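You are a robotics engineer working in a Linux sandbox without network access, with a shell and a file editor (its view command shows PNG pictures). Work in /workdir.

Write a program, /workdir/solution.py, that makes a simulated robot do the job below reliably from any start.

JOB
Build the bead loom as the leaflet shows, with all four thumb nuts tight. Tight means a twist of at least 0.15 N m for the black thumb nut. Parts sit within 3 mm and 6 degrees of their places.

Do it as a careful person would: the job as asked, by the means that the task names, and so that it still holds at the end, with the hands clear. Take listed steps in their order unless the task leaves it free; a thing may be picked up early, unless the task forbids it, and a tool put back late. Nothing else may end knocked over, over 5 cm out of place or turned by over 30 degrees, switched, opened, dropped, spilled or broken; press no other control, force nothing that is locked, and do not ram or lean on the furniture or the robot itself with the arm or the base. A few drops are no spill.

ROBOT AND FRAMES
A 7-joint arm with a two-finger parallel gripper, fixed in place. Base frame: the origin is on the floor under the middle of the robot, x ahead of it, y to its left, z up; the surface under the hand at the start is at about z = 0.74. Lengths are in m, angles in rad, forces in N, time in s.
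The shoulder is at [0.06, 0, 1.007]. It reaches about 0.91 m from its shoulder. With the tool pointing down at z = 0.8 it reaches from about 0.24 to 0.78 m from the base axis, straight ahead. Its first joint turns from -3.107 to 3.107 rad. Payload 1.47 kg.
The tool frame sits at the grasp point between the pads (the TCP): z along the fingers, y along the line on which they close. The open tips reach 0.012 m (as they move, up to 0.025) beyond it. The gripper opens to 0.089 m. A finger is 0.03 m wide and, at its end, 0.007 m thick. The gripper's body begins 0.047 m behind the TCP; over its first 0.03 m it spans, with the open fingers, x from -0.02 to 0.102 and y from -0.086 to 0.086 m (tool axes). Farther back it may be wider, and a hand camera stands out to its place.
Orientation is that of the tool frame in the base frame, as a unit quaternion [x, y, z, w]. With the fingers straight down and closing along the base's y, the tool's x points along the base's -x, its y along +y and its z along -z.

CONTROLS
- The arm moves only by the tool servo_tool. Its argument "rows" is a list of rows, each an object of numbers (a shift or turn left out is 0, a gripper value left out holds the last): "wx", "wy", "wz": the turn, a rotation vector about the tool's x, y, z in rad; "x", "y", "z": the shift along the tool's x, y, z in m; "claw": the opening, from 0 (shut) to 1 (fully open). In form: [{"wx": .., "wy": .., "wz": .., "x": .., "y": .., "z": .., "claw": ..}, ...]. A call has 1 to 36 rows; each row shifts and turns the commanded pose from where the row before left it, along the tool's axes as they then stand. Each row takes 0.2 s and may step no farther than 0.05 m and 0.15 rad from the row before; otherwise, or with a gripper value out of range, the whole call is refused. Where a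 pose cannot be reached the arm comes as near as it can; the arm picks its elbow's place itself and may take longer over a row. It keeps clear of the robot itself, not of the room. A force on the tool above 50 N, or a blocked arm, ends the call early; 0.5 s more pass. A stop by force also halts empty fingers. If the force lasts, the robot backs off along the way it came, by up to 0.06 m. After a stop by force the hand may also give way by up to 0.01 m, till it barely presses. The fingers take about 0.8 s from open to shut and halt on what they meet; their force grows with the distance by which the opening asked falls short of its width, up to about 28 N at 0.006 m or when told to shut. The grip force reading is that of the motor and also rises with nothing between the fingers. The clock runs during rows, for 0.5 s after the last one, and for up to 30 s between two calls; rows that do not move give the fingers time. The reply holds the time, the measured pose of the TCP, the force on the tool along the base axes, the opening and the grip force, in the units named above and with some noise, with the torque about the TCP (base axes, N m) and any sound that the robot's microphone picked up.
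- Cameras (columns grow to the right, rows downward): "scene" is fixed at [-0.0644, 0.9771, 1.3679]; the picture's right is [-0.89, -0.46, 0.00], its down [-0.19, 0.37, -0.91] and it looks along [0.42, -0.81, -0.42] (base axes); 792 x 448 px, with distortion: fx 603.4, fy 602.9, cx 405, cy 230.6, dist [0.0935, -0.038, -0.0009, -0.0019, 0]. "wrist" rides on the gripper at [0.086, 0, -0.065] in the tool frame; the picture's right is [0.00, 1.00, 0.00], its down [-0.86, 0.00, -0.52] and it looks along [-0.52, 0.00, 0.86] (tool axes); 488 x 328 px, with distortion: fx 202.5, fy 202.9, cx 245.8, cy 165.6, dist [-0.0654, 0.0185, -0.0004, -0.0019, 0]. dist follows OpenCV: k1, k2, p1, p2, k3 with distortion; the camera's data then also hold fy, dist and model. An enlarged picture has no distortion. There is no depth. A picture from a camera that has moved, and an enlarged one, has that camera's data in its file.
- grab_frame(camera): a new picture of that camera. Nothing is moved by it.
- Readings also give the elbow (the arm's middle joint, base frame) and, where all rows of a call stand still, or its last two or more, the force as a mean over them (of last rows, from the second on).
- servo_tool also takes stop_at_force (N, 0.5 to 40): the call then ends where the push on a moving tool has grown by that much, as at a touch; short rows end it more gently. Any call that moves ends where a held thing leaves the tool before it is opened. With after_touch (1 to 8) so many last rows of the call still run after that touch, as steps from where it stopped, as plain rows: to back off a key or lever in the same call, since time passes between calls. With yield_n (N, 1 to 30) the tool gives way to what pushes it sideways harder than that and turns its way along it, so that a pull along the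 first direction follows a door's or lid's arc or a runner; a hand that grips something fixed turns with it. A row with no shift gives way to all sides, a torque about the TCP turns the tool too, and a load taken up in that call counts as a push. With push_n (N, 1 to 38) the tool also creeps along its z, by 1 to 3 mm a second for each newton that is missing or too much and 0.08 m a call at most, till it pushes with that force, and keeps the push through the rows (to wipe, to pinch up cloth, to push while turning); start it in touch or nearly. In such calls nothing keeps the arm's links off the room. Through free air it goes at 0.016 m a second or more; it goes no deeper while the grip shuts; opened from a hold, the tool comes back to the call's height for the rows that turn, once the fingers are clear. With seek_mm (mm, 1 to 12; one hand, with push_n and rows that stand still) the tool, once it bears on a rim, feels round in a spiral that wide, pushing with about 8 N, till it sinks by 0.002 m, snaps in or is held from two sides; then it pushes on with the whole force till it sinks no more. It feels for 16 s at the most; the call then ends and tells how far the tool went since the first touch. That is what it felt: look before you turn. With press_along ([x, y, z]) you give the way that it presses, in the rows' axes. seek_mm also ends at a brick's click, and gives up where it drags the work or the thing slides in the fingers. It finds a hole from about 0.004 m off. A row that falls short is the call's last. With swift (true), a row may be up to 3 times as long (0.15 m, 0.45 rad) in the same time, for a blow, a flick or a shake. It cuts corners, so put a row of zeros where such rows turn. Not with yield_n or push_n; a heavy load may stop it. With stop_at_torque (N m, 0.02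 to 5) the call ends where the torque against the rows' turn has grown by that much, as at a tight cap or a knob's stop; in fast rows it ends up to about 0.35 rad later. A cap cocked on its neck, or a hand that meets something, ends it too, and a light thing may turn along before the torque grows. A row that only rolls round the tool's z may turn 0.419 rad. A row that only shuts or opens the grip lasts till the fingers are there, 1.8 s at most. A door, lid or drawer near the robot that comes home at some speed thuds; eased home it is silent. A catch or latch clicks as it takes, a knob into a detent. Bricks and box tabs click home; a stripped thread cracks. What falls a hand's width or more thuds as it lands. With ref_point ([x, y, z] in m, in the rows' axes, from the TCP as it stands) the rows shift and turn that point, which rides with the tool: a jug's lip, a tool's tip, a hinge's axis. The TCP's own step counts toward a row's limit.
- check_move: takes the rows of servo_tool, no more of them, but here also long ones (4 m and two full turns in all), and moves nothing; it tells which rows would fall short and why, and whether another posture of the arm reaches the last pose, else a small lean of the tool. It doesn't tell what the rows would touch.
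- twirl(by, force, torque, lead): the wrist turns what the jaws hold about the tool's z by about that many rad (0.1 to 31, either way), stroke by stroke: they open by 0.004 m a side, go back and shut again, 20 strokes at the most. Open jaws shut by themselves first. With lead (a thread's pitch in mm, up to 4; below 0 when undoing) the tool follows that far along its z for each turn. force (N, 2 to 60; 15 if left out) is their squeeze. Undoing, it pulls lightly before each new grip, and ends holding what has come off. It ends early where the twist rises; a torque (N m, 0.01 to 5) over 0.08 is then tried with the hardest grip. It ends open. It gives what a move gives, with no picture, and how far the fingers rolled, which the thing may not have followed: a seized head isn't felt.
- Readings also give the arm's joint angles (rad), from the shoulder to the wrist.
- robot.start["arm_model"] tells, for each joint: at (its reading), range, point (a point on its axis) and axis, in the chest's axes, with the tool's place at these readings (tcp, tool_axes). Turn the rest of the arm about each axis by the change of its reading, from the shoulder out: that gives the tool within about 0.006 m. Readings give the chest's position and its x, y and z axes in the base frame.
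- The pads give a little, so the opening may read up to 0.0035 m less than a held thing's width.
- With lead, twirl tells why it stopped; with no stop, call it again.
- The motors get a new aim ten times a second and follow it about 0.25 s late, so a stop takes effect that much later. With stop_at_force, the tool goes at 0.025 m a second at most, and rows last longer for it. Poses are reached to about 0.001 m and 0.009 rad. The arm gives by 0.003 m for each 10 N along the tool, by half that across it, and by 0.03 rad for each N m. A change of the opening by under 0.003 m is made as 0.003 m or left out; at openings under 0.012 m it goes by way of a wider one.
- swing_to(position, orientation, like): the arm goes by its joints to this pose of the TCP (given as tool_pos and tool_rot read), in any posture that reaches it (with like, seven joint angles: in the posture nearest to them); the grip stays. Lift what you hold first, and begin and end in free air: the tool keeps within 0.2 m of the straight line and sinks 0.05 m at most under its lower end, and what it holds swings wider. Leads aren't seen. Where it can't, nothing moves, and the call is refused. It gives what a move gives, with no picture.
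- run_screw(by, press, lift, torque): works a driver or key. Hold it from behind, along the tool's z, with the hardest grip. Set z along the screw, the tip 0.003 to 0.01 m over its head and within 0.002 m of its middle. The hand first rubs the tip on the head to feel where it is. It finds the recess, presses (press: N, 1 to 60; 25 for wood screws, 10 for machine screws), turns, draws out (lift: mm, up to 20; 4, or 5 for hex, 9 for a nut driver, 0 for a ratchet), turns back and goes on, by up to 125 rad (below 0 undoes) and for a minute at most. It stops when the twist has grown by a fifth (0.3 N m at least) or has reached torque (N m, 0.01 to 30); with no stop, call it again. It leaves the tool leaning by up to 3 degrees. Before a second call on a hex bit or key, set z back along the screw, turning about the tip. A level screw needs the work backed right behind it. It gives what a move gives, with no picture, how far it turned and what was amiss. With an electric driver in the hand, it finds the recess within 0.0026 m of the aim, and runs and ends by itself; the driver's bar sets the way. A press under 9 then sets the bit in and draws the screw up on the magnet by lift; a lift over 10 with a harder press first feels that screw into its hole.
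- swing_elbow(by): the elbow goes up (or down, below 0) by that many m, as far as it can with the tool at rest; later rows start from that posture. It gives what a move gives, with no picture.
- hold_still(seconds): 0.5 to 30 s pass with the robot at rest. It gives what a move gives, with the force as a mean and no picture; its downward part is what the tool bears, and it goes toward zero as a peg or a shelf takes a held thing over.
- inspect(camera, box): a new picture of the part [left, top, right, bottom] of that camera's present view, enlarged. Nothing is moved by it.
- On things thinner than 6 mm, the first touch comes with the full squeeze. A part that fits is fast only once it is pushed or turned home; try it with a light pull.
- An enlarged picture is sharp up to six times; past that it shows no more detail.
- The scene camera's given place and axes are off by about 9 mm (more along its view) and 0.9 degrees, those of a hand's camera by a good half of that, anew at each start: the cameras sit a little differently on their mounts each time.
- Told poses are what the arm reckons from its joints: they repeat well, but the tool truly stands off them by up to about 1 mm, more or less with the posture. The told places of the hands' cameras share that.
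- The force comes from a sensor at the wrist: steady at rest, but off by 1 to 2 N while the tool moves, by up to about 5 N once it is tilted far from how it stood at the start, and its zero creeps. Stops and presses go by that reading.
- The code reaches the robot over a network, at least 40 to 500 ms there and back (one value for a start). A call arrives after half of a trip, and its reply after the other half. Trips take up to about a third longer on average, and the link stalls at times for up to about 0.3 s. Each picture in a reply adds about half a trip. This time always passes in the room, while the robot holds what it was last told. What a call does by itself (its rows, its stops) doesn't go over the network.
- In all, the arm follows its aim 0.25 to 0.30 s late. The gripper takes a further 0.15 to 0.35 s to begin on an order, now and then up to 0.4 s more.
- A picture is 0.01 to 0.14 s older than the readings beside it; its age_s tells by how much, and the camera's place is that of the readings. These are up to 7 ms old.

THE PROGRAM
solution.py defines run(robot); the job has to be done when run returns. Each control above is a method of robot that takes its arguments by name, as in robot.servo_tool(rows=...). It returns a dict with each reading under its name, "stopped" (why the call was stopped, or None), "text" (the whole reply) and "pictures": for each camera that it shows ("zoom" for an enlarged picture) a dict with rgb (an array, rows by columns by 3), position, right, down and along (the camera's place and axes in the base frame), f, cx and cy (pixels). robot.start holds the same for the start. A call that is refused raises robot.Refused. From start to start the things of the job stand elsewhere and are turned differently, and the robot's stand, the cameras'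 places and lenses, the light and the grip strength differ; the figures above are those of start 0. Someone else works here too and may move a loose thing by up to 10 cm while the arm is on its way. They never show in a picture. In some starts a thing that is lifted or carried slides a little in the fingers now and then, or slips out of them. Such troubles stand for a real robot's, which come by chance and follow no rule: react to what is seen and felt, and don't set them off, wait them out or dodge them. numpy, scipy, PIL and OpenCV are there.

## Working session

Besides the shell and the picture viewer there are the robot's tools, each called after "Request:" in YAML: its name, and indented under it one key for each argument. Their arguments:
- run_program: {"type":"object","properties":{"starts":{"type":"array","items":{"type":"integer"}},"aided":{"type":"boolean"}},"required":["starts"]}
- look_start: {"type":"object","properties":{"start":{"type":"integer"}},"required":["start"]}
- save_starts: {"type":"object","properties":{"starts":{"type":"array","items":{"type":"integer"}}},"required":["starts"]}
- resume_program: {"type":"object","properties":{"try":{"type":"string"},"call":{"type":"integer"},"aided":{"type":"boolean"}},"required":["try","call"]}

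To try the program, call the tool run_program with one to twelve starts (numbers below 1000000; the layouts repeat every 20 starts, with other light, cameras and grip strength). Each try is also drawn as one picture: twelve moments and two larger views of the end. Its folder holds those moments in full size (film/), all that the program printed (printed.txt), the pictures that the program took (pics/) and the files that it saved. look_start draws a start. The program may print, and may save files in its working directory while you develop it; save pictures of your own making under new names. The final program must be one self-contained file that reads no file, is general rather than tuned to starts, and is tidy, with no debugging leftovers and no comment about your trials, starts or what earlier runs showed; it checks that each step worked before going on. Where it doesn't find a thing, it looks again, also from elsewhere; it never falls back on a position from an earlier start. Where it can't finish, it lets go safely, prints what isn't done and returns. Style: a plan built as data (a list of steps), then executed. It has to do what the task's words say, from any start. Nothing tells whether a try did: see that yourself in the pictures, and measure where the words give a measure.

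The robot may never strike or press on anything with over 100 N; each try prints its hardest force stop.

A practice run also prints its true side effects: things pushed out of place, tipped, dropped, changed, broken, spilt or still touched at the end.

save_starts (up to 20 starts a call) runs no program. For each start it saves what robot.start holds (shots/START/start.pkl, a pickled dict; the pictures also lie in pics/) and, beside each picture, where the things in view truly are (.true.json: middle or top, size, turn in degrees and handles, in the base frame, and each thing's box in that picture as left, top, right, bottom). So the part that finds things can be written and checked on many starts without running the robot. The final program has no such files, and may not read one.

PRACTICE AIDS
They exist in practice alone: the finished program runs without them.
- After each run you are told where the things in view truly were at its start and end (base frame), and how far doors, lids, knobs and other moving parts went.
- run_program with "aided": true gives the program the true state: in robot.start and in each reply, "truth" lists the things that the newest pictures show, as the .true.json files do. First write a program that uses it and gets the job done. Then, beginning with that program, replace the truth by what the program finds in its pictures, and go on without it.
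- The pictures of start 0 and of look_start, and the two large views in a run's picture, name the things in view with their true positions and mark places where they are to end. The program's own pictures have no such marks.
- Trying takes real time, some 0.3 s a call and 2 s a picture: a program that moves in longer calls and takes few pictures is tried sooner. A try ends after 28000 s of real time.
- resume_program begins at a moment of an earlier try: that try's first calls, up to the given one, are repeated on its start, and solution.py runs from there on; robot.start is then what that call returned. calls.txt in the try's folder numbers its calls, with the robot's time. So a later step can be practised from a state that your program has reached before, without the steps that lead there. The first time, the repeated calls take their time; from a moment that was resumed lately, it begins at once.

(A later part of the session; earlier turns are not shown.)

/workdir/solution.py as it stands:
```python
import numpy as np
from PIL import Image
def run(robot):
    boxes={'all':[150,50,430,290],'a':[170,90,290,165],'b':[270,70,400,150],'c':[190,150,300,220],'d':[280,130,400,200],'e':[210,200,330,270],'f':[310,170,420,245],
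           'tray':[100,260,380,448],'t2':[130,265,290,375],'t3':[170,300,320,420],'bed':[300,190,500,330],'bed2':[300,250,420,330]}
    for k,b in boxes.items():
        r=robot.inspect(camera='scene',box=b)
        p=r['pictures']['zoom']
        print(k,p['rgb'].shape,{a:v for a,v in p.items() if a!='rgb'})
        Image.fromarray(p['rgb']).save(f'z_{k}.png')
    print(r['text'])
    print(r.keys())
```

Request:
run_program:
  starts: [2]
  aided: true

```text
start 2: the program ran to its end; ended at 5 s after 12 calls; force stops 0; side effects: none; picture: runs/003_start2/film.png
truly, at the start (base frame, m): loom bed middle [0.53, 0.346, 0.773], turned 149.0 degrees; loom post middle [0.236, 0.58, 0.767], turned -45.0 degrees; loom post middle [0.285, 0.53, 0.767], turned 135.0 degrees; warp roller middle [0.287, 0.616, 0.755], turned -135.0 degrees; red warp comb middle [0.346, 0.654, 0.776], turned 45.0 degrees; reel pin middle [0.406, 0.593, 0.774], turned -45.0 degrees; red thread reel middle [0.356, 0.544, 0.76], turned -45.0 degrees; loom post middle [0.645, 0.12, 0.767], turned 121.0 degrees; loom post middle [0.776, 0.039, 0.767], turned -167.0 degrees; warp roller middle [0.734, 0.168, 0.755], turned -135.0 degrees; red warp comb middle [0.793, 0.206, 0.776], turned 45.0 degrees; reel pin middle [0.853, 0.147, 0.774], turned -45.0 degrees; white thread reel middle [0.804, 0.097, 0.76], turned -45.0 degrees; black thumb nut middle [0.195, 0.539, 0.753], turned -45.0 degrees; black thumb nut middle [0.244, 0.489, 0.753], turned -45.0 degrees; black thumb nut middle [0.734, 0.007, 0.753], turned 58.0 degrees
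truly, at the end (base frame, m): loom bed middle [0.53, 0.346, 0.773], turned 149.0 degrees; loom post middle [0.236, 0.58, 0.767], turned -45.0 degrees; loom post middle [0.285, 0.53, 0.767], turned 135.0 degrees; warp roller middle [0.287, 0.616, 0.755], turned -135.0 degrees; red warp comb middle [0.346, 0.654, 0.776], turned 45.0 degrees; reel pin middle [0.406, 0.593, 0.774], turned -45.0 degrees; red thread reel middle [0.356, 0.544, 0.76], turned -45.0 degrees; loom post middle [0.645, 0.12, 0.767], turned 121.0 degrees; loom post middle [0.776, 0.039, 0.767], turned -167.0 degrees; warp roller middle [0.734, 0.168, 0.755], turned -135.0 degrees; red warp comb middle [0.793, 0.206, 0.776], turned 45.0 degrees; reel pin middle [0.853, 0.147, 0.774], turned -45.0 degrees; white thread reel middle [0.804, 0.097, 0.76], turned -45.0 degrees; black thumb nut middle [0.195, 0.539, 0.753], turned -45.0 degrees; black thumb nut middle [0.244, 0.489, 0.753], turned -45.0 degrees; black thumb nut middle [0.734, 0.007, 0.753], turned 58.0 degrees
 3244.1, 'cx': 786.3, 'cy': 897.3, 'age_s': 0.124}
c (447, 792, 3) {'position': array([-0.3333,  0.3299,  1.2255]), 'right': array([ 0.0203, -0.9998,  0.    ]), 'down': array([-0.4278, -0.0087, -0.9038]), 'along': array([ 0.9037,  0.0183, -0.4279]), 'f': 3691.3, 'cx': 1408.7, 'cy': 513.3, 'age_s': 0.094}
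d (447, 792, 3) {'position': array([-0.3333,  0.3299,  1.2255]), 'right': array([ 0.0203, -0.9998,  0.    ]), 'down': array([-0.4278, -0.0087, -0.9038]), 'along': array([ 0.9037,  0.0183, -0.4279]), 'f': 3687.0, 'cx': 809.4, 'cy': 641.6, 'age_s': 0.121}
e (447, 792, 3) {'position': array([-0.3333,  0.3299,  1.2255]), 'right': array([ 0.0203, -0.9998,  0.    ]), 'down': array([-0.4278, -0.0087, -0.9038]), 'along': array([ 0.9037,  0.0183, -0.4279]), 'f': 3691.3, 'cx': 1252.5, 'cy': 195.3, 'age_s': 0.125}
f (447, 792, 3) {'position': array([-0.3333,  0.3299,  1.2255]), 'right': array([ 0.0203, -0.9998,  0.    ]), 'down': array([-0.4278, -0.0087, -0.9038]), 'along': array([ 0.9037,  0.0183, -0.4279]), 'f': 3434.5, 'cx': 633.3, 'cy': 361.0, 'age_s': 0.118}
tray (447, 792, 3) {'position': array([-0.3333,  0.3299,  1.2255]), 'right': array([ 0.0203, -0.9998,  0.    ]), 'down': array([-0.4278, -0.0087, -0.9038]), 'along': array([ 0.9037,  0.0183, -0.4279]), 'f': 1384.0, 'cx': 782.5, 'cy': -69.4, 'age_s': 0.112}
t2 (447, 792, 3) {'position': array([-0.3333,  0.3299,  1.2255]), 'right': array([ 0.0203, -0.9998,  0.    ]), 'down': array([-0.4278, -0.0087, -0.9038]), 'along': array([ 0.9037,  0.0183, -0.4279]), 'f': 2356.3, 'cx': 1178.9, 'cy': -138.5, 'age_s': 0.098}
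t3 (447, 792, 3) {'position': array([-0.3333,  0.3299,  1.2255]), 'right': array([ 0.0203, -0.9998,  0.    ]), 'down': array([-0.4278, -0.0087, -0.9038]), 'along': array([ 0.9037,  0.0183, -0.4279]), 'f': 2164.2, 'cx': 987.1, 'cy': -257.0, 'age_s': 0.095}
bed (447, 792, 3) {'position': array([-0.3333,  0.3299,  1.2255]), 'right': array([ 0.0203, -0.9998,  0.    ]), 'down': array([-0.4278, -0.0087, -0.9038]), 'along': array([ 0.9037,  0.0183, -0.4279]), 'f': 1842.4, 'cx': 411.4, 'cy': 129.7, 'age_s': 0.105}
bed2 (447, 792, 3) {'position': array([-0.3333,  0.3299,  1.2255]), 'right': array([ 0.0203, -0.9998,  0.    ]), 'down': array([-0.4278, -0.0087, -0.9038]), 'along': array([ 0.9037,  0.0183, -0.4279]), 'f': 3224.2, 'cx': 646.4, 'cy': -108.2, 'age_s': 0.102}
5.59 times; it has an f, cx and cy of its own
dict_keys(['stopped', 'text', '5.59 times; it has an f, cx and cy of its own', 'truth', 'pictures'])
```

```bash
cd /workdir; ls runs/003_start2 runs/003_start2/*/; cat runs/003_start2/calls.txt; python3 - <<'E'
from PIL import Image
W=Image.new('RGB',(792*2,447*3))
for i,k in enumerate('abcdef'):
    W.paste(Image.open(f'runs/003_start2/z_{k}.png'),((i%2)*792,(i//2)*447))
W.save('pics/leaf.png')
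W=Image.new('RGB',(792*2,447*2))
for i,k in enumerate(['t2','t3','bed','bed2']):
    W.paste(Image.open(f'runs/003_start2/z_{k}.png'),((i%2)*792,(i//2)*447))
W.save('pics/parts.png')
E
```

```text
runs/003_start2:
calls.txt
film
film.png
pics
printed.txt
solution.py
z_a.png
z_all.png
z_b.png
z_bed.png
z_bed2.png
z_c.png
z_d.png
z_e.png
z_f.png
z_t2.png
z_t3.png
z_tray.png

runs/003_start2/film/:
00_0s.png
01_0s.png
02_0s.png
03_0s.png
04_0s.png
05_0s.png
06_5s.png
07_5s.png
08_5s.png
09_5s.png
10_5s.png
11_5s.png

runs/003_start2/pics/:
000_scene.json
000_scene.png
000_wrist.json
000_wrist.png
001_zoom.json
001_zoom.png
002_zoom.json
002_zoom.png
003_zoom.json
003_zoom.png
004_zoom.json
004_zoom.png
005_zoom.json
005_zoom.png
006_zoom.json
006_zoom.png
007_zoom.json
007_zoom.png
008_zoom.json
008_zoom.png
009_zoom.json
009_zoom.png
010_zoom.json
010_zoom.png
011_zoom.json
011_zoom.png
012_zoom.json
012_zoom.png
1 0.1 s inspect
2 0.5 s inspect
3 1.0 s inspect
4 1.4 s inspect
5 1.9 s inspect
6 2.4 s inspect
7 2.8 s inspect
8 3.3 s inspect
9 3.7 s inspect
10 4.2 s inspect
11 4.6 s inspect
12 5.0 s inspect
```

View /workdir/pics/leaf.png

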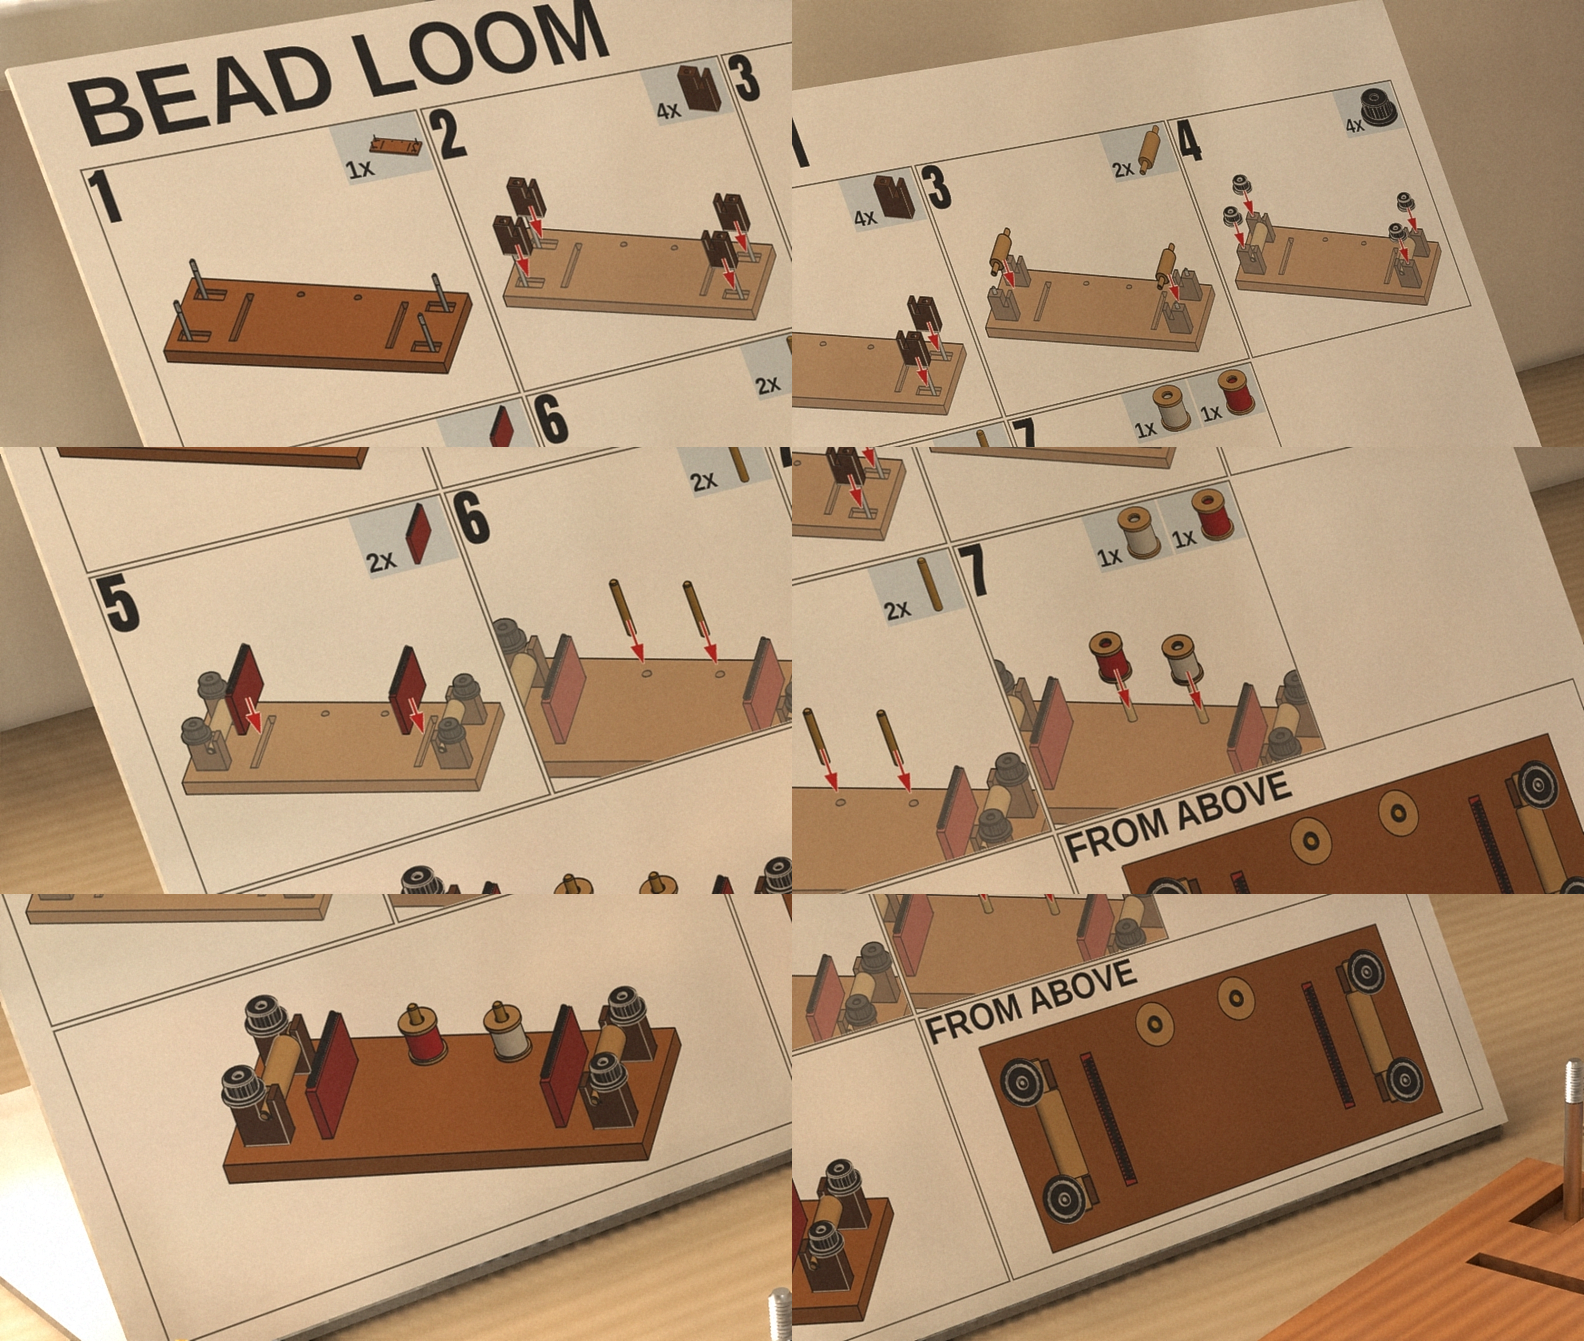

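View /workdir/pics/parts.png

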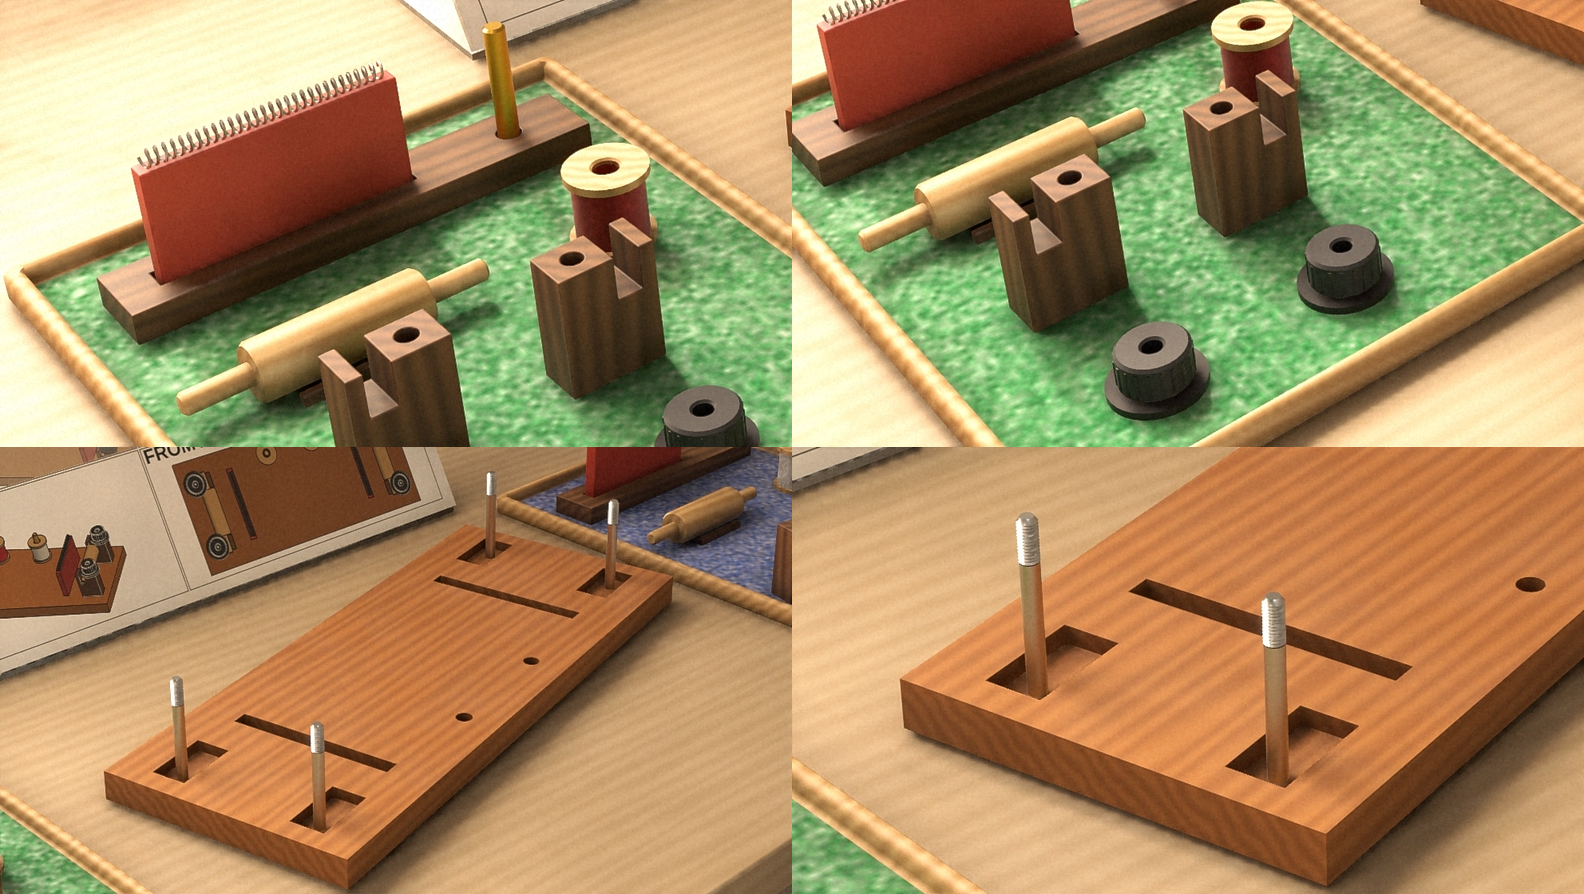

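```bash
cd /workdir; python3 - <<'E'
import json,pickle,numpy as np
for s in range(20):
    t=json.load(open(f'shots/{s}/pics/000_scene.true.json'))['things']
    t2=json.load(open(f'shots/{s}/pics/000_wrist.true.json'))['things']
    for x in t2:
        if not any(x['centre']==y['centre'] for y in t): t.append(x)
    d=pickle.load(open(f'shots/{s}/start.pkl','rb'))
    print('==',s,d['tool_pos'],d['joint angles'],d['pictures']['scene']['position'],len(t), d['pictures']['wrist']['f'],d['pictures']['wrist']['rgb'].shape)
    print('   ','; '.join(f"{x['name'].split()[-1]} {x['centre'][0]:.2f},{x['centre'][1]:.2f} {x['yaw']:.0f}"+(f" z{x['foot_top_z'][0]}" if x['foot_top_z'][0]<0.743 else '')+(f" T{x['tilt']}" if x['tilt'] not in (0,90) or (x['tilt']==90 and 'roller' not in x['name']) else '') for x in t), ' rmax %.2f rmin %.2f'%(max(np.hypot(*x['centre'][:2]) for x in t),min(np.hypot(*x['centre'][:2]) for x in t)))
E
```

```text
== 0 [0.4366, -0.1544, 1.0415] [-1.847, -0.742, 1.07, 2.037, 0.634, 1.531, 2.194] [-0.0644  0.9771  1.3679] 16 202.5 (328, 488, 3)
    bed 0.53,-0.12 -94 z0.74; post 0.42,0.25 -90; post 0.37,0.03 -35 z0.74; roller 0.48,0.24 -180; comb 0.55,0.23 0; pin 0.55,0.14 -90; reel 0.43,0.14 -162; post 0.40,-0.41 170; post 0.41,-0.50 -178; roller 0.48,-0.40 -180; comb 0.55,-0.41 0; pin 0.55,-0.50 -90; reel 0.36,-0.26 -91 z0.74; nut 0.38,0.28 -104; nut 0.37,0.17 136; nut 0.36,-0.47 -163  rmax 0.75 rmin 0.37
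== 1 [0.4598, 0.0536, 1.0414] [1.578, -0.747, -1.056, 2.049, -0.634, 1.531, -2.447] [-0.4545  0.3707  1.2036] 16 202.5 (328, 488, 3)
    bed 0.42,0.32 -38 z0.74; post 0.11,0.58 -30; post 0.17,0.50 135; roller 0.17,0.58 -135; comb 0.23,0.62 45; pin 0.29,0.56 -45; reel 0.24,0.51 -45; post 0.57,0.07 -38; post 0.68,-0.00 -107; roller 0.62,0.11 -128; comb 0.67,0.16 52; pin 0.74,0.10 -38; reel 0.69,0.07 -80; nut 0.08,0.54 -165; nut 0.13,0.46 -45; nut 0.57,-0.02 -8  rmax 0.75 rmin 0.47
== 2 [0.456, 0.0808, 1.0327] [1.628, -0.733, -1.065, 2.072, -0.627, 1.497, -2.391] [-0.3333  0.3299  1.2255] 16 202.5 (328, 488, 3)
    bed 0.53,0.35 149 z0.74; post 0.24,0.58 -45; post 0.28,0.53 135; roller 0.29,0.62 -135; comb 0.35,0.65 45; pin 0.41,0.59 -45; reel 0.36,0.54 -45; post 0.65,0.12 121; post 0.78,0.04 -167; roller 0.73,0.17 -135; comb 0.79,0.21 45; pin 0.85,0.15 -45; reel 0.80,0.10 -45; nut 0.20,0.54 -45; nut 0.24,0.49 -45; nut 0.73,0.01 58  rmax 0.87 rmin 0.55
== 3 [0.3121, 0.2998, 1.0137] [0.853, -0.288, 0.016, 2.203, 0.005, 1.227, -2.274] [-0.3036  0.8595  1.1079] 16 202.5 (328, 488, 3)
    bed 0.47,0.46 -42 z0.74; post 0.16,0.65 -45; post 0.21,0.60 135; roller 0.21,0.69 -135; comb 0.27,0.73 45; pin 0.33,0.67 -45; reel 0.23,0.55 11; post 0.60,0.18 133; post 0.70,0.13 -150; roller 0.65,0.23 -123; comb 0.70,0.28 57; pin 0.78,0.23 -33; reel 0.74,0.17 -33; nut 0.12,0.61 -45; nut 0.17,0.56 -45; nut 0.51,0.20 -73 z0.74  rmax 0.81 rmin 0.55
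== 4 [0.3863, 0.2826, 1.0743] [0.717, -0.161, -0.003, 1.908, 0.0, 1.395, -2.428] [-0.8883  0.5752  1.1831] 16 202.5 (328, 488, 3)
    bed 0.34,0.35 -94 z0.74; post 0.08,0.59 -44; post 0.17,0.64 -27; roller 0.13,0.63 -134; comb 0.18,0.67 46; pin 0.25,0.61 -44; reel 0.17,0.51 133; post 0.55,0.10 -161; post 0.45,0.12 64 z0.74; roller 0.59,0.16 -131; comb 0.65,0.20 49; pin 0.71,0.14 -41; reel 0.50,0.06 178; nut 0.02,0.56 -65; nut 0.10,0.49 71; nut 0.63,0.03 -84  rmax 0.73 rmin 0.47
== 5 [0.2174, 0.375, 0.9956] [1.19, -0.227, -0.016, 2.197, -0.003, 1.171, -1.965] [-0.6517  0.6084  1.2495] 16 202.5 (328, 488, 3)
    bed 0.55,0.28 -58 z0.74; post 0.43,0.47 71 z0.74; post 0.28,0.46 135; roller 0.28,0.55 -135; comb 0.34,0.58 45; pin 0.40,0.53 -45; reel 0.29,0.40 127; post 0.65,0.05 42; post 0.73,-0.02 141; roller 0.72,0.07 -129; comb 0.78,0.11 51; pin 0.84,0.06 -39; reel 0.80,0.01 -39; nut 0.22,0.49 0; nut 0.24,0.42 -45; nut 0.64,-0.02 -39  rmax 0.85 rmin 0.48
== 6 [0.4567, -0.0754, 0.991] [-1.703, -0.88, 1.136, 2.157, 0.778, 1.487, 2.3] [-0.3975  0.6376  1.163 ] 16 202.5 (328, 488, 3)
    bed 0.39,0.30 96 z0.74; post 0.12,0.55 -48; post 0.17,0.50 132; roller 0.17,0.58 -138; comb 0.23,0.62 42; pin 0.29,0.55 -48; reel 0.24,0.51 -48; post 0.56,0.10 134; post 0.61,0.04 122; roller 0.63,0.12 -148; comb 0.70,0.15 32; pin 0.74,0.07 -58; reel 0.66,0.04 -40; nut 0.08,0.51 -48; nut 0.12,0.46 -48; nut 0.54,0.04 13  rmax 0.75 rmin 0.48
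== 7 [0.3904, 0.1263, 1.0509] [1.272, -0.593, -0.689, 2.197, -0.368, 1.435, -2.417] [-0.3801  0.5916  1.0879] 16 202.5 (328, 488, 3)
    bed 0.47,0.21 -145 z0.74; post 0.21,0.46 56; post 0.24,0.43 135; roller 0.24,0.51 -135; comb 0.30,0.55 45; pin 0.36,0.49 -45; reel 0.39,0.41 133 z0.74; post 0.57,0.05 -138 z0.74; post 0.77,-0.02 -124; roller 0.69,0.04 -136; comb 0.75,0.07 44; pin 0.81,0.01 -46; reel 0.69,-0.12 33; nut 0.16,0.47 -47; nut 0.20,0.39 -45; nut 0.60,-0.04 -46  rmax 0.81 rmin 0.43
== 8 [0.4597, -0.0564, 1.0582] [-1.651, -0.806, 1.044, 1.995, 0.674, 1.616, 2.4] [-0.3836  0.3737  1.2684] 16 202.5 (328, 488, 3)
    bed 0.50,0.26 -118 z0.74; post 0.18,0.54 -84; post 0.23,0.51 132; roller 0.24,0.60 -138; comb 0.30,0.63 42; pin 0.36,0.57 -48; reel 0.36,0.37 143 z0.74; post 0.67,0.21 -131 z0.74; post 0.60,0.03 -59; roller 0.69,0.11 -137; comb 0.75,0.14 43; pin 0.81,0.08 -47; reel 0.79,0.04 -134; nut 0.42,0.50 -168 z0.74; nut 0.19,0.47 -48; nut 0.70,-0.05 55  rmax 0.82 rmin 0.51
== 9 [0.22, 0.3697, 1.0498] [1.07, -0.26, 0.082, 2.073, 0.023, 1.328, -1.997] [-0.3693  0.6209  1.2445] 16 202.5 (328, 488, 3)
    bed 0.45,0.39 -45 z0.74; post 0.17,0.64 -139; post 0.24,0.57 135; roller 0.24,0.65 -135; comb 0.30,0.69 45; pin 0.36,0.63 -45; reel 0.30,0.58 148; post 0.57,0.20 167 z0.74; post 0.69,0.02 163; roller 0.70,0.18 -136; comb 0.76,0.21 44; pin 0.82,0.15 -46; reel 0.74,0.06 -78; nut 0.15,0.58 -45; nut 0.24,0.49 128; nut 0.49,0.19 5 z0.74  rmax 0.84 rmin 0.53
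== 10 [0.3584, 0.1247, 1.092] [1.18, -0.642, -0.539, 2.152, -0.312, 1.56, -2.407] [-0.0947  0.9414  1.3521] 16 202.5 (328, 488, 3)
    bed 0.50,-0.11 96 z0.74; post 0.43,0.26 92; post 0.42,0.17 91; roller 0.48,0.23 -179; comb 0.55,0.22 1; pin 0.55,0.13 -89; reel 0.48,0.11 120; post 0.42,-0.40 -97; post 0.36,-0.28 -23 z0.74; roller 0.48,-0.42 173; comb 0.55,-0.44 -7; pin 0.54,-0.52 -97; reel 0.42,-0.46 -5; nut 0.38,0.27 133; nut 0.38,0.19 164; nut 0.35,-0.36 -65  rmax 0.75 rmin 0.42
== 11 [0.438, -0.2804, 1.0585] [-0.634, -0.03, -0.003, 1.812, -0.002, 1.361, 2.501] [-0.1199  0.8948  1.4285] 16 202.5 (328, 488, 3)
    bed 0.49,-0.11 -91 z0.74; post 0.36,0.16 177; post 0.53,0.20 94; roller 0.49,0.26 178; comb 0.55,0.24 -2; pin 0.55,0.15 -92; reel 0.38,-0.00 -44 z0.74; post 0.39,-0.42 124; post 0.35,-0.27 169 z0.74; roller 0.48,-0.41 -175; comb 0.56,-0.42 5; pin 0.56,-0.51 -85; reel 0.44,-0.51 85; nut 0.37,0.27 -92; nut 0.36,0.20 -92; nut 0.34,-0.32 -148 z0.74  rmax 0.76 rmin 0.38
== 12 [0.459, 0.2723, 1.0269] [0.541, 0.016, 0.059, 1.85, 0.0, 1.276, -2.541] [-0.405   0.3372  1.1746] 16 202.5 (328, 488, 3)
    bed 0.50,0.32 -43 z0.74; post 0.18,0.55 -111; post 0.29,0.37 0 z0.74; roller 0.24,0.58 -135; comb 0.30,0.62 45; pin 0.36,0.56 -45; reel 0.28,0.45 -164; post 0.66,0.20 -135 z0.74; post 0.70,-0.03 -67; roller 0.70,0.11 -139; comb 0.76,0.14 41; pin 0.81,0.08 -49; reel 0.74,0.02 65; nut 0.24,0.52 173; nut 0.20,0.46 -45; nut 0.54,0.09 -142 z0.74  rmax 0.82 rmin 0.47
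== 13 [0.4636, -0.0034, 0.9928] [1.485, 1.101, -2.032, 2.131, 0.93, 1.663, 2.353] [-0.3819  0.4051  1.1645] 16 202.5 (328, 488, 3)
    bed 0.56,0.38 -37 z0.74; post 0.33,0.41 -64 z0.74; post 0.28,0.54 135; roller 0.28,0.63 -135; comb 0.33,0.67 45; pin 0.39,0.61 -45; reel 0.31,0.50 18; post 0.66,0.08 -175; post 0.69,0.05 -11; roller 0.72,0.16 -135; comb 0.78,0.20 45; pin 0.84,0.14 -45; reel 0.81,0.07 139; nut 0.18,0.55 -45; nut 0.23,0.50 -45; nut 0.55,0.15 -134 z0.74  rmax 0.85 rmin 0.52
== 14 [0.3545, 0.1066, 1.092] [1.15, -0.688, -0.536, 2.175, -0.33, 1.58, -2.424] [-0.47    0.5968  1.1099] 16 202.5 (328, 488, 3)
    bed 0.36,0.33 -87 z0.74; post 0.09,0.60 129; post 0.20,0.61 -42; roller 0.14,0.61 -131; comb 0.20,0.65 49; pin 0.27,0.59 -41; reel 0.22,0.54 -41; post 0.53,0.11 -51; post 0.64,0.05 -135; roller 0.58,0.14 -141; comb 0.65,0.18 39; pin 0.70,0.11 -51; reel 0.68,0.08 139; nut 0.06,0.52 -41; nut 0.12,0.55 -55; nut 0.57,-0.02 35  rmax 0.71 rmin 0.49
== 15 [0.372, 0.1229, 1.0152] [1.18, -0.632, -0.635, 2.346, -0.367, 1.344, -2.412] [0.0275 0.7906 1.1544] 16 202.5 (328, 488, 3)
    bed 0.46,-0.02 -95 z0.74; post 0.42,0.33 114; post 0.43,0.27 86; roller 0.49,0.33 176; comb 0.56,0.31 -4; pin 0.55,0.22 -94; reel 0.51,0.23 -115; post 0.42,-0.28 166; post 0.41,-0.41 -141; roller 0.47,-0.30 -180; comb 0.54,-0.32 0; pin 0.54,-0.40 -90; reel 0.35,-0.41 99; nut 0.37,0.34 -94; nut 0.37,0.28 -94; nut 0.35,-0.27 -58  rmax 0.68 rmin 0.44
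== 16 [0.4876, 0.0193, 1.0435] [1.543, -0.649, -1.147, 1.969, -0.586, 1.491, -2.597] [0.0477 0.9224 1.3937] 16 202.5 (328, 488, 3)
    bed 0.51,-0.18 -99 z0.74; post 0.37,0.00 155 z0.74; post 0.53,0.03 170 z0.74; roller 0.48,0.20 179; comb 0.55,0.19 -1; pin 0.55,0.10 -91; reel 0.47,0.10 -91; post 0.42,-0.44 -91; post 0.49,-0.56 169; roller 0.48,-0.45 179; comb 0.55,-0.47 -1; pin 0.55,-0.55 -91; reel 0.44,-0.57 125; nut 0.38,0.21 165; nut 0.37,0.15 -81; nut 0.37,-0.49 -70  rmax 0.78 rmin 0.37
== 17 [0.1378, -0.3499, 1.0519] [-1.316, -0.408, -0.03, 2.196, -0.012, 1.356, 1.799] [0.186  0.7406 1.0879] 16 202.5 (328, 488, 3)
    bed 0.44,-0.15 178 z0.74; post 0.42,0.26 16; post 0.41,0.19 72; roller 0.49,0.23 179; comb 0.56,0.21 -1; pin 0.56,0.12 -91; reel 0.47,0.13 -15; post 0.41,-0.35 -49; post 0.33,-0.43 55; roller 0.47,-0.39 175; comb 0.54,-0.41 -5; pin 0.53,-0.50 -95; reel 0.39,-0.51 29; nut 0.37,0.22 -2; nut 0.37,0.17 -91; nut 0.47,-0.49 131  rmax 0.73 rmin 0.41
== 18 [0.4614, 0.2684, 1.0203] [0.529, 0.017, 0.061, 1.868, -0.002, 1.257, -2.552] [-0.7492  0.6858  1.3048] 16 202.5 (328, 488, 3)
    bed 0.46,0.43 -41 z0.74; post 0.11,0.63 18; post 0.17,0.57 135; roller 0.17,0.65 -135; comb 0.23,0.69 45; pin 0.29,0.63 -45; reel 0.23,0.59 143; post 0.52,0.21 -151 z0.74; post 0.57,0.07 -95; roller 0.64,0.19 -140; comb 0.70,0.23 40; pin 0.75,0.16 -50; reel 0.70,0.12 -50; nut 0.08,0.58 -45; nut 0.15,0.51 22; nut 0.54,0.12 -50  rmax 0.77 rmin 0.53
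== 19 [0.2417, 0.4318, 1.0124] [1.155, -0.031, 0.017, 1.944, 0.0, 1.227, -1.97] [-0.6576  0.4872  1.3956] 16 202.5 (328, 488, 3)
    bed 0.46,0.22 173 z0.74; post 0.20,0.48 -48; post 0.25,0.45 -153; roller 0.25,0.52 -138; comb 0.31,0.55 42; pin 0.37,0.49 -48; reel 0.30,0.41 53; post 0.63,0.02 -52; post 0.56,-0.01 -50; roller 0.69,0.05 -142; comb 0.75,0.08 38; pin 0.80,0.02 -52; reel 0.74,-0.03 -52; nut 0.15,0.44 -48; nut 0.22,0.37 123; nut 0.69,-0.09 62  rmax 0.80 rmin 0.43
```

Request:
look_start:
  start: 2

```text
time_s: 0.0
tool_pos: [0.456, 0.0808, 1.0327]
tool_rot: [0.0, 1.0, 0.0, 0.0]
contact_force: [0.0, 0.0, 0.0]
moment: [0.0, 0.0, 0.0]
opening: 0.0888
finger_force: 0.1
joint angles: [1.628, -0.733, -1.065, 2.072, -0.627, 1.497, -2.391]
elbow: [0.116, -0.1741, 1.2419]
chest position: [-0.0001, 0.0002, 1.0071]
chest axes: [[1.0, 0.0, 0.0], [0.0, 1.0, 0.0], [0.0, 0.0, 1.0]]
pictures: runs/004_start2/pics/000_scene.png, runs/004_start2/pics/000_wrist.png
```

View /workdir/runs/003_start2/film.png

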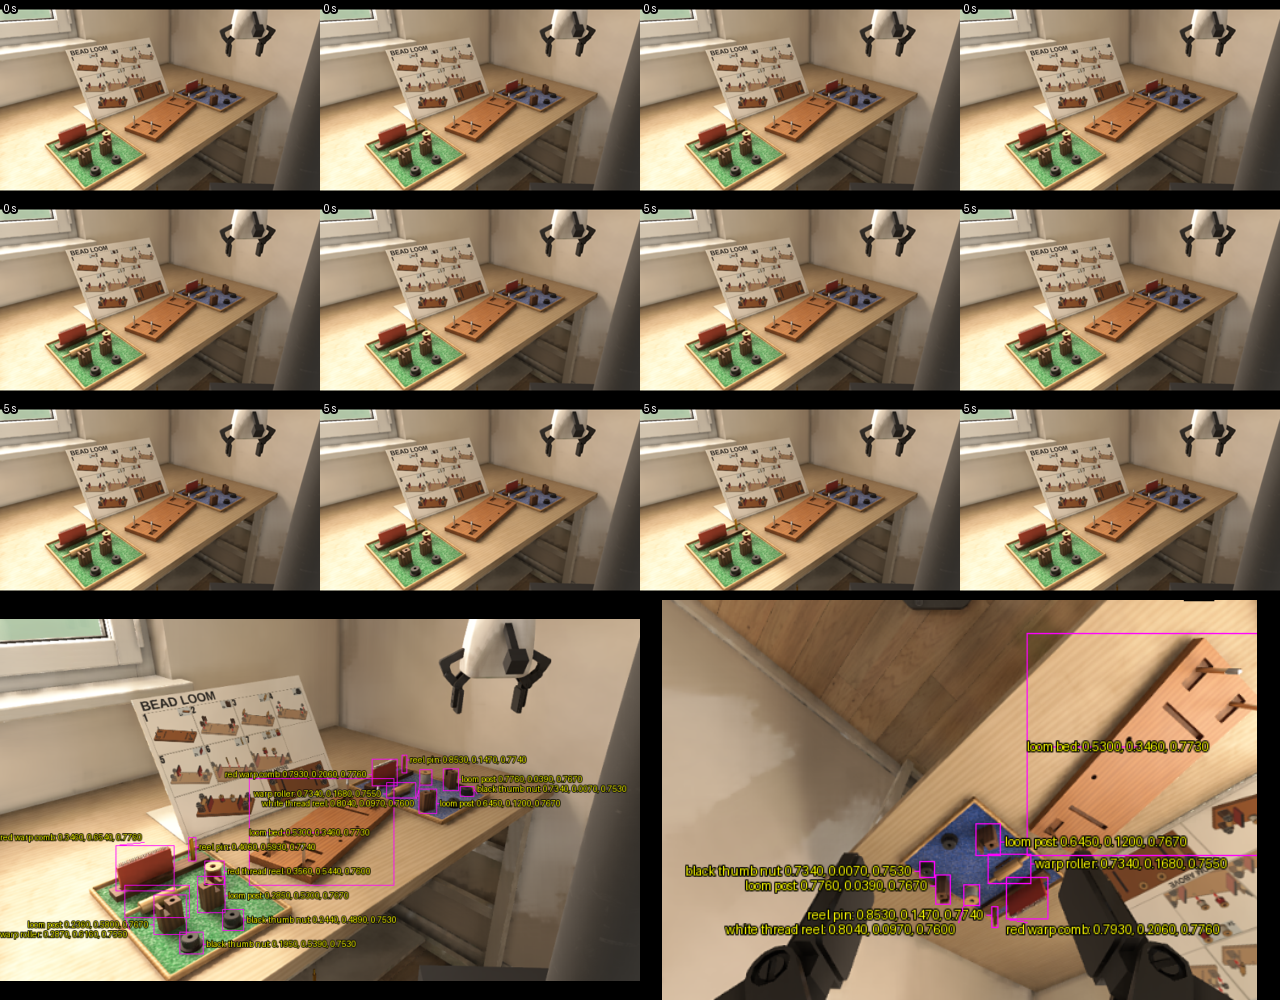

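```bash
mkdir -p /workdir/dev; cd /workdir; cat > dev/base.py <<'E'
import numpy as np, pickle, time
from scipy.spatial.transform import Rotation as Rot
def rv(v): return Rot.from_rotvec(v).as_matrix()
def down(yaw,tilt=0.0):
    R=rv([0,0,yaw])@np.diag([-1.,1,-1])
    return R@rv([0,tilt,0])
class Arm:
    def __init__(s,robot):
        s.r=robot; s.note(robot.start); s.log=[]
    def note(s,r):
        if 'tool_pos' in r:
            s.last=r; s.p=np.array(r['tool_pos']); s.R=Rot.from_quat(r['tool_rot']).as_matrix()
        return r
    def rows(s,p,R,step=0.045,turn=0.14,claw=None,p0=None,R0=None):
        p0=s.p if p0 is None else p0; R0=s.R if R0 is None else R0
        w=Rot.from_matrix(R0.T@R).as_rotvec(); d=np.array(p)-p0
        n=int(max(1,np.ceil(np.linalg.norm(d)/step),np.ceil(np.linalg.norm(w)/turn)))
        out=[]
        for i in range(n):
            Ri=R0@rv(w*i/n); t=Ri.T@d/n
            row=dict(x=t[0],y=t[1],z=t[2],wx=w[0]/n,wy=w[1]/n,wz=w[2]/n)
            if claw is not None: row['claw']=claw
            out.append({k:float(v) for k,v in row.items()})
        return out
    def go(s,p,R,step=0.045,claw=None,**k):
        rows=s.rows(p,R,step=step,claw=claw)
        t=time.time()
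        r=s.note(s.r.servo_tool(rows=rows,**k))
        print('go',np.round(p,4),'err',np.round((s.p-p)*1e3,1),np.round(Rot.from_matrix(R.T@s.R).as_rotvec(),4),r['stopped'],list(r.get('pictures',{})),'%.1fs'%(time.time()-t),r['joint angles'])
        return r
    def swing(s,p,R,**k):
        t=time.time()
        r=s.note(s.r.swing_to(position=[float(v) for v in p],orientation=[float(v) for v in Rot.from_matrix(R).as_quat()],**k))
        print('swing',np.round(p,4),'err',np.round((s.p-p)*1e3,1),np.round(Rot.from_matrix(R.T@s.R).as_rotvec(),4),r['stopped'],list(r.get('pictures',{})),'%.1fs'%(time.time()-t),r['joint angles'])
        return r
    def snap(s,tag,box=None,cam='wrist'):
        t=time.time()
        r=s.r.grab_frame(camera=cam) if box is None else s.r.inspect(camera=cam,box=[float(b) for b in box])
        pic=list(r['pictures'].values())[0]
        s.log.append(dict(tag=tag,pic=pic,p=s.p.copy(),R=s.R.copy(),q=s.last['joint angles'],opening=s.last['opening'],truth=r.get('truth'),box=box))
        print('snap',tag,pic['rgb'].shape,pic['f'],'%.1fs'%(time.time()-t),[k for k in r if k not in('text','truth','pictures','stopped')])
        return pic
    def save(s):
        pickle.dump(s.log,open('log.pkl','wb'))
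E
cat > dev/e1.py <<'E'
def run(robot):
    a=Arm(robot)
    T=robot.start['truth']
    print(type(T), str(T)[:300])
    r=a.go([0.45,-0.124,0.95],down(0))
    print(r['text'])
    a.snap('a')
    r=a.go([0.45,-0.124,0.95],down(0))
    r=a.go([0.55,-0.124,0.90],down(0,0.3))
    a.snap('b')
    a.snap('c',[100,50,300,200])
    r=a.swing([0.50,-0.124,0.90],down(0.7))
    print(r['text'])
    a.snap('d')
    r=robot.check_move(rows=[dict(x=-0.3)])
    print(r)
    r=robot.hold_still(seconds=0.5); print(r['text'])
    a.save()
E
cat dev/base.py dev/e1.py > solution.py
```

```text
(no output)
```

Request:
run_program:
  starts: [0]
  aided: true

```text
start 0: the program ran to its end; ended at 11 s after 10 calls; force stops 0; side effects: none; picture: runs/005_start0/film.png
truly, at the start (base frame, m): loom bed middle [0.526, -0.124, 0.773], turned -94.0 degrees; loom post middle [0.423, 0.25, 0.767], turned -90.0 degrees; loom post middle [0.366, 0.028, 0.762], turned -35.0 degrees; warp roller middle [0.484, 0.24, 0.755], turned -180.0 degrees; red warp comb middle [0.553, 0.225, 0.776], turned 0.0 degrees; reel pin middle [0.553, 0.14, 0.774], turned -90.0 degrees; red thread reel middle [0.426, 0.136, 0.76], turned -162.0 degrees; loom post middle [0.401, -0.415, 0.767], turned 170.0 degrees; loom post middle [0.415, -0.504, 0.767], turned -178.0 degrees; warp roller middle [0.485, -0.4, 0.755], turned -180.0 degrees; red warp comb middle [0.553, -0.415, 0.776], turned 0.0 degrees; reel pin middle [0.553, -0.5, 0.774], turned -90.0 degrees; white thread reel middle [0.358, -0.263, 0.755], turned -91.0 degrees; black thumb nut middle [0.38, 0.281, 0.753], turned -104.0 degrees; black thumb nut middle [0.366, 0.168, 0.753], turned 136.0 degrees; black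 thumb nut middle [0.357, -0.466, 0.753], turned -163.0 degrees
truly, at the end (base frame, m): loom bed middle [0.526, -0.124, 0.773], turned -94.0 degrees; loom post middle [0.423, 0.25, 0.767], turned -90.0 degrees; loom post middle [0.366, 0.028, 0.762], turned -35.0 degrees; warp roller middle [0.484, 0.24, 0.755], turned -180.0 degrees; red warp comb middle [0.553, 0.225, 0.776], turned 0.0 degrees; reel pin middle [0.553, 0.14, 0.774], turned -90.0 degrees; red thread reel middle [0.426, 0.136, 0.76], turned -162.0 degrees; loom post middle [0.401, -0.415, 0.767], turned 170.0 degrees; loom post middle [0.415, -0.504, 0.767], turned -178.0 degrees; warp roller middle [0.485, -0.4, 0.755], turned -180.0 degrees; red warp comb middle [0.553, -0.415, 0.776], turned 0.0 degrees; reel pin middle [0.553, -0.5, 0.774], turned -90.0 degrees; white thread reel middle [0.358, -0.263, 0.755], turned -91.0 degrees; black thumb nut middle [0.38, 0.281, 0.753], turned -104.0 degrees; black thumb nut middle [0.366, 0.168, 0.753], turned 136.0 degrees; black thumb nut middle [0.357, -0.466, 0.753], turned -163.0 degrees
-90.0, 'tilt': 0, 'foot_top_z': [0.745, 0.79]}, {'name': 'loom post', 'centre': [0.366, 0.028, 0.762], 'size': [0.034, 0.018, 0.045], 'yaw': -35.0, 'tilt': 0, 'foot_top_z': [0.74, 0.785]}, {'name': 'warp roller', 'centre': [0.484, 0.24, 0.755], 'size': [0.021, 0.021, 0.104], 'yaw': -180.0, 'tilt': 90, 'foot_top_z': [0.744, 0.767]}, {'name': 'red warp comb', 'centre': [0.553, 0.225, 0.776], 'size': [0.008, 0.09, 0.058], 'yaw': 0.0, 'tilt': 0, 'foot_top_z': [0.747, 0.805]}, {'name': 'reel pin', 'centre': [0.553, 0.14, 0.774], 'size': [0.008, 0.008, 0.055], 'yaw': -90.0, 'tilt': 0, 'foot_top_z': [0.747, 0.802]}, {'name': 'red thread reel', 'centre': [0.426, 0.136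, 0.76], 'size': [0.031, 0.031, 0.03], 'yaw': -162.0, 'tilt': 0, 'foot_top_z': [0.745, 0.775]}, {'name': 'loom post', 'centre': [0.401, -0.415, 0.767], 'size': [0.034, 0.018, 0.045], 'yaw': 170.0, 'tilt': 0, 'foot_top_z': [0.745, 0.79]}, {'name': 'loom post', 'centre': [0.415, -0.504, 0.767], 'size': [0.034, 0.018, 0.045], 'yaw': -178.0, 'tilt': 0, 'foot_top_z': [0.745, 0.79]}, {'name': 'warp roller', 'centre': [0.485, -0.4, 0.755], 'size': [0.021, 0.021, 0.104], 'yaw': -180.0, 'tilt': 90, 'foot_top_z': [0.744, 0.767]}, {'name': 'red warp comb', 'centre': [0.553, -0.415, 0.776], 'size': [0.008, 0.09, 0.058], 'yaw': 0.0, 'tilt': 0, 'foot_top_z': [0.747, 0.805]}, {'name': 'reel pin', 'centre': [0.553, -0.5, 0.774], 'size': [0.008, 0.008, 0.055], 'yaw': -90.0, 'tilt': 0, 'foot_top_z': [0.747, 0.802]}, {'name': 'white thread reel', 'centre': [0.358, -0.263, 0.755], 'size': [0.031, 0.031, 0.03], 'yaw': -91.0, 'tilt': 0, 'foot_top_z': [0.74, 0.77]}, {'name': 'black thumb nut', 'centre': [0.38, 0.281, 0.753], 'size': [0.033, 0.033, 0.016], 'yaw': -104.0, 'tilt': 0, 'foot_top_z': [0.745, 0.761]}, {'name': 'black thumb nut', 'centre': [0.366, 0.168, 0.753], 'size': [0.033, 0.033, 0.016], 'yaw': 136.0, 'tilt': 0, 'foot_top_z': [0.745, 0.761]}, {'name': 'black thumb nut', 'centre': [0.357, -0.466, 0.753], 'size': [0.033, 0.033, 0.016], 'yaw': -163.0, 'tilt': 0, 'foot_top_z': [0.745, 0.761]}], 'pictures': {}}
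time_s: 10.8
tool_pos: [0.5002, -0.1241, 0.8998]
tool_rot: [-0.341, 0.94, 0.0, 0.002]
contact_force: [-0.2, 0.2, 0.2]
mean force: [-0.15, 0.19, 0.22]
moment: [-0.03, -0.03, 0.0]
opening: 0.0889
finger_force: 0.1
joint angles: [-1.99, -0.579, 1.573, 2.161, 0.67, 1.084, 1.674]
elbow: [0.173, 0.1251, 1.252]
chest position: [0.0001, 0.0001, 1.0072]
chest axes: [[1.0, 0.0, 0.0], [0.0, 1.0, 0.0], [0.0, 0.0, 1.0]]
```

```bash
cd /workdir; d=$(ls -d runs/* | tail -1); cat $d/printed.txt | cut -c1-700; cat $d/calls.txt; ls $d/pics
```

```text
<class 'list'> [{'name': 'loom bed', 'centre': [0.526, -0.124, 0.773], 'size': [0.34, 0.14, 0.067], 'yaw': -94.0, 'tilt': 0, 'foot_top_z': [0.74, 0.807]}, {'name': 'loom post', 'centre': [0.423, 0.25, 0.767], 'size': [0.034, 0.018, 0.045], 'yaw': -90.0, 'tilt': 0, 'foot_top_z': [0.745, 0.79]}, {'name': 'loom post'
go [ 0.45  -0.124  0.95 ] err [-0.2  0.7 -0.2] [ 0.     0.002 -0.002] None [] 1.2s [-1.805, -0.805, 1.23, 2.227, 0.771, 1.337, 2.211]
time_s: 1.4
tool_pos: [0.4498, -0.1233, 0.9498]
tool_rot: [-0.001, 1.0, 0.0, -0.001]
contact_force: [0.0, 0.3, -0.1]
moment: [-0.02, -0.02, 0.0]
opening: 0.0889
finger_force: 0.1
joint angles: [-1.805, -0.805, 1.23, 2.227, 0.771, 1.337, 2.211]
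elbow: [0.154, 0.182, 1.2231]
joints allow a turn about the tool's z of: [1.047, -5.76]
chest position: [0.0001, 0.0002, 1.0072]
chest axes: [[1.0, 0.0, 0.0], [0.0, 1.0, -0.0001], [0.0, 0.0001, 1.0]]
snap a (328, 488, 3) 202.5 1.3s ['taken']
go [ 0.45  -0.124  0.95 ] err [ 0.1 -0.6  0.2] [ 0.     0.    -0.002] None [] 1.1s [-1.808, -0.801, 1.232, 2.227, 0.771, 1.335, 2.21]
go [ 0.55  -0.124  0.9  ] err [ 0.1 -0.6  0.1] [-0.0009  0.001   0.0059] None [] 1.4s [-2.438, -0.911, 1.808, 1.607, 0.7, 1.587, 2.419]
snap b (328, 488, 3) 202.5 1.2s ['taken']
snap c (327, 488, 3) 426.1 1.5s ['2.10 times; it has an f, cx and cy of its own']
swing [ 0.5   -0.124  0.9  ] err [ 0.2 -0.1 -0.1] [ 0.0021 -0.0056  0.0021] None [] 2.0s [-1.99, -0.578, 1.573, 2.161, 0.67, 1.082, 1.672]
time_s: 8.3
tool_pos: [0.5002, -0.1241, 0.8999]
tool_rot: [-0.342, 0.94, 0.0, 0.003]
contact_force: [-0.3, 0.2, 0.2]
moment: [-0.03, -0.04, 0.0]
opening: 0.0889
finger_force: 0.1
joint angles: [-1.99, -0.578, 1.573, 2.161, 0.67, 1.082, 1.672]
elbow: [0.173, 0.1251, 1.252]
chest position: [0.0001, 0.0001, 1.0072]
chest axes: [[1.0, 0.0, 0.0], [0.0, 1.0, 0.0], [0.0, 0.0, 1.0]]
snap d (328, 488, 3) 202.5 1.3s ['taken']
{'stopped': None, 'text': 'every row is in reach', 'every row is in reach': '', 'truth': [{'name': 'loom bed', 'centre': [0.526, -0.124, 0.773], 'size': [0.34, 0.14, 0.067], 'yaw': -94.0, 'tilt': 0, 'foot_top_z': [0.74, 0.807]}, {'name': 'loom post', 'centre': [0.423, 0.25, 0.767], 'size': [0.034, 0.018, 0.045], 'yaw': -90.0, 'tilt': 0, 'foot_top_z': [0.745, 0.79]}, {'name': 'loom post', 'centre': [0.366, 0.028, 0.762], 'size': [0.034, 0.018, 0.045], 'yaw': -35.0, 'tilt': 0, 'foot_top_z': [0.74, 0.785]}, {'name': 'warp roller', 'centre': [0.484, 0.24, 0.755], 'size': [0.021, 0.021, 0.104], 'yaw': -180.0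, 'tilt': 90, 'foot_top_z': [0.744, 0.767]}, {'name': 'red warp comb', 'centre': [0.553, 0
time_s: 10.8
tool_pos: [0.5002, -0.1241, 0.8998]
tool_rot: [-0.341, 0.94, 0.0, 0.002]
contact_force: [-0.2, 0.2, 0.2]
mean force: [-0.15, 0.19, 0.22]
moment: [-0.03, -0.03, 0.0]
opening: 0.0889
finger_force: 0.1
joint angles: [-1.99, -0.579, 1.573, 2.161, 0.67, 1.084, 1.674]
elbow: [0.173, 0.1251, 1.252]
chest position: [0.0001, 0.0001, 1.0072]
chest axes: [[1.0, 0.0, 0.0], [0.0, 1.0, 0.0], [0.0, 0.0, 1.0]]
1 1.4 s servo_tool
2 1.9 s grab_frame
3 3.3 s servo_tool
4 5.0 s servo_tool
5 5.4 s grab_frame
6 6.1 s inspect
7 8.3 s swing_to
8 8.7 s grab_frame
9 9.2 s check_move
10 10.8 s hold_still
000_scene.json
000_scene.png
000_wrist.json
000_wrist.png
002_wrist.json
002_wrist.png
005_wrist.json
005_wrist.png
007_zoom.json
007_zoom.png
009_wrist.json
009_wrist.png
```

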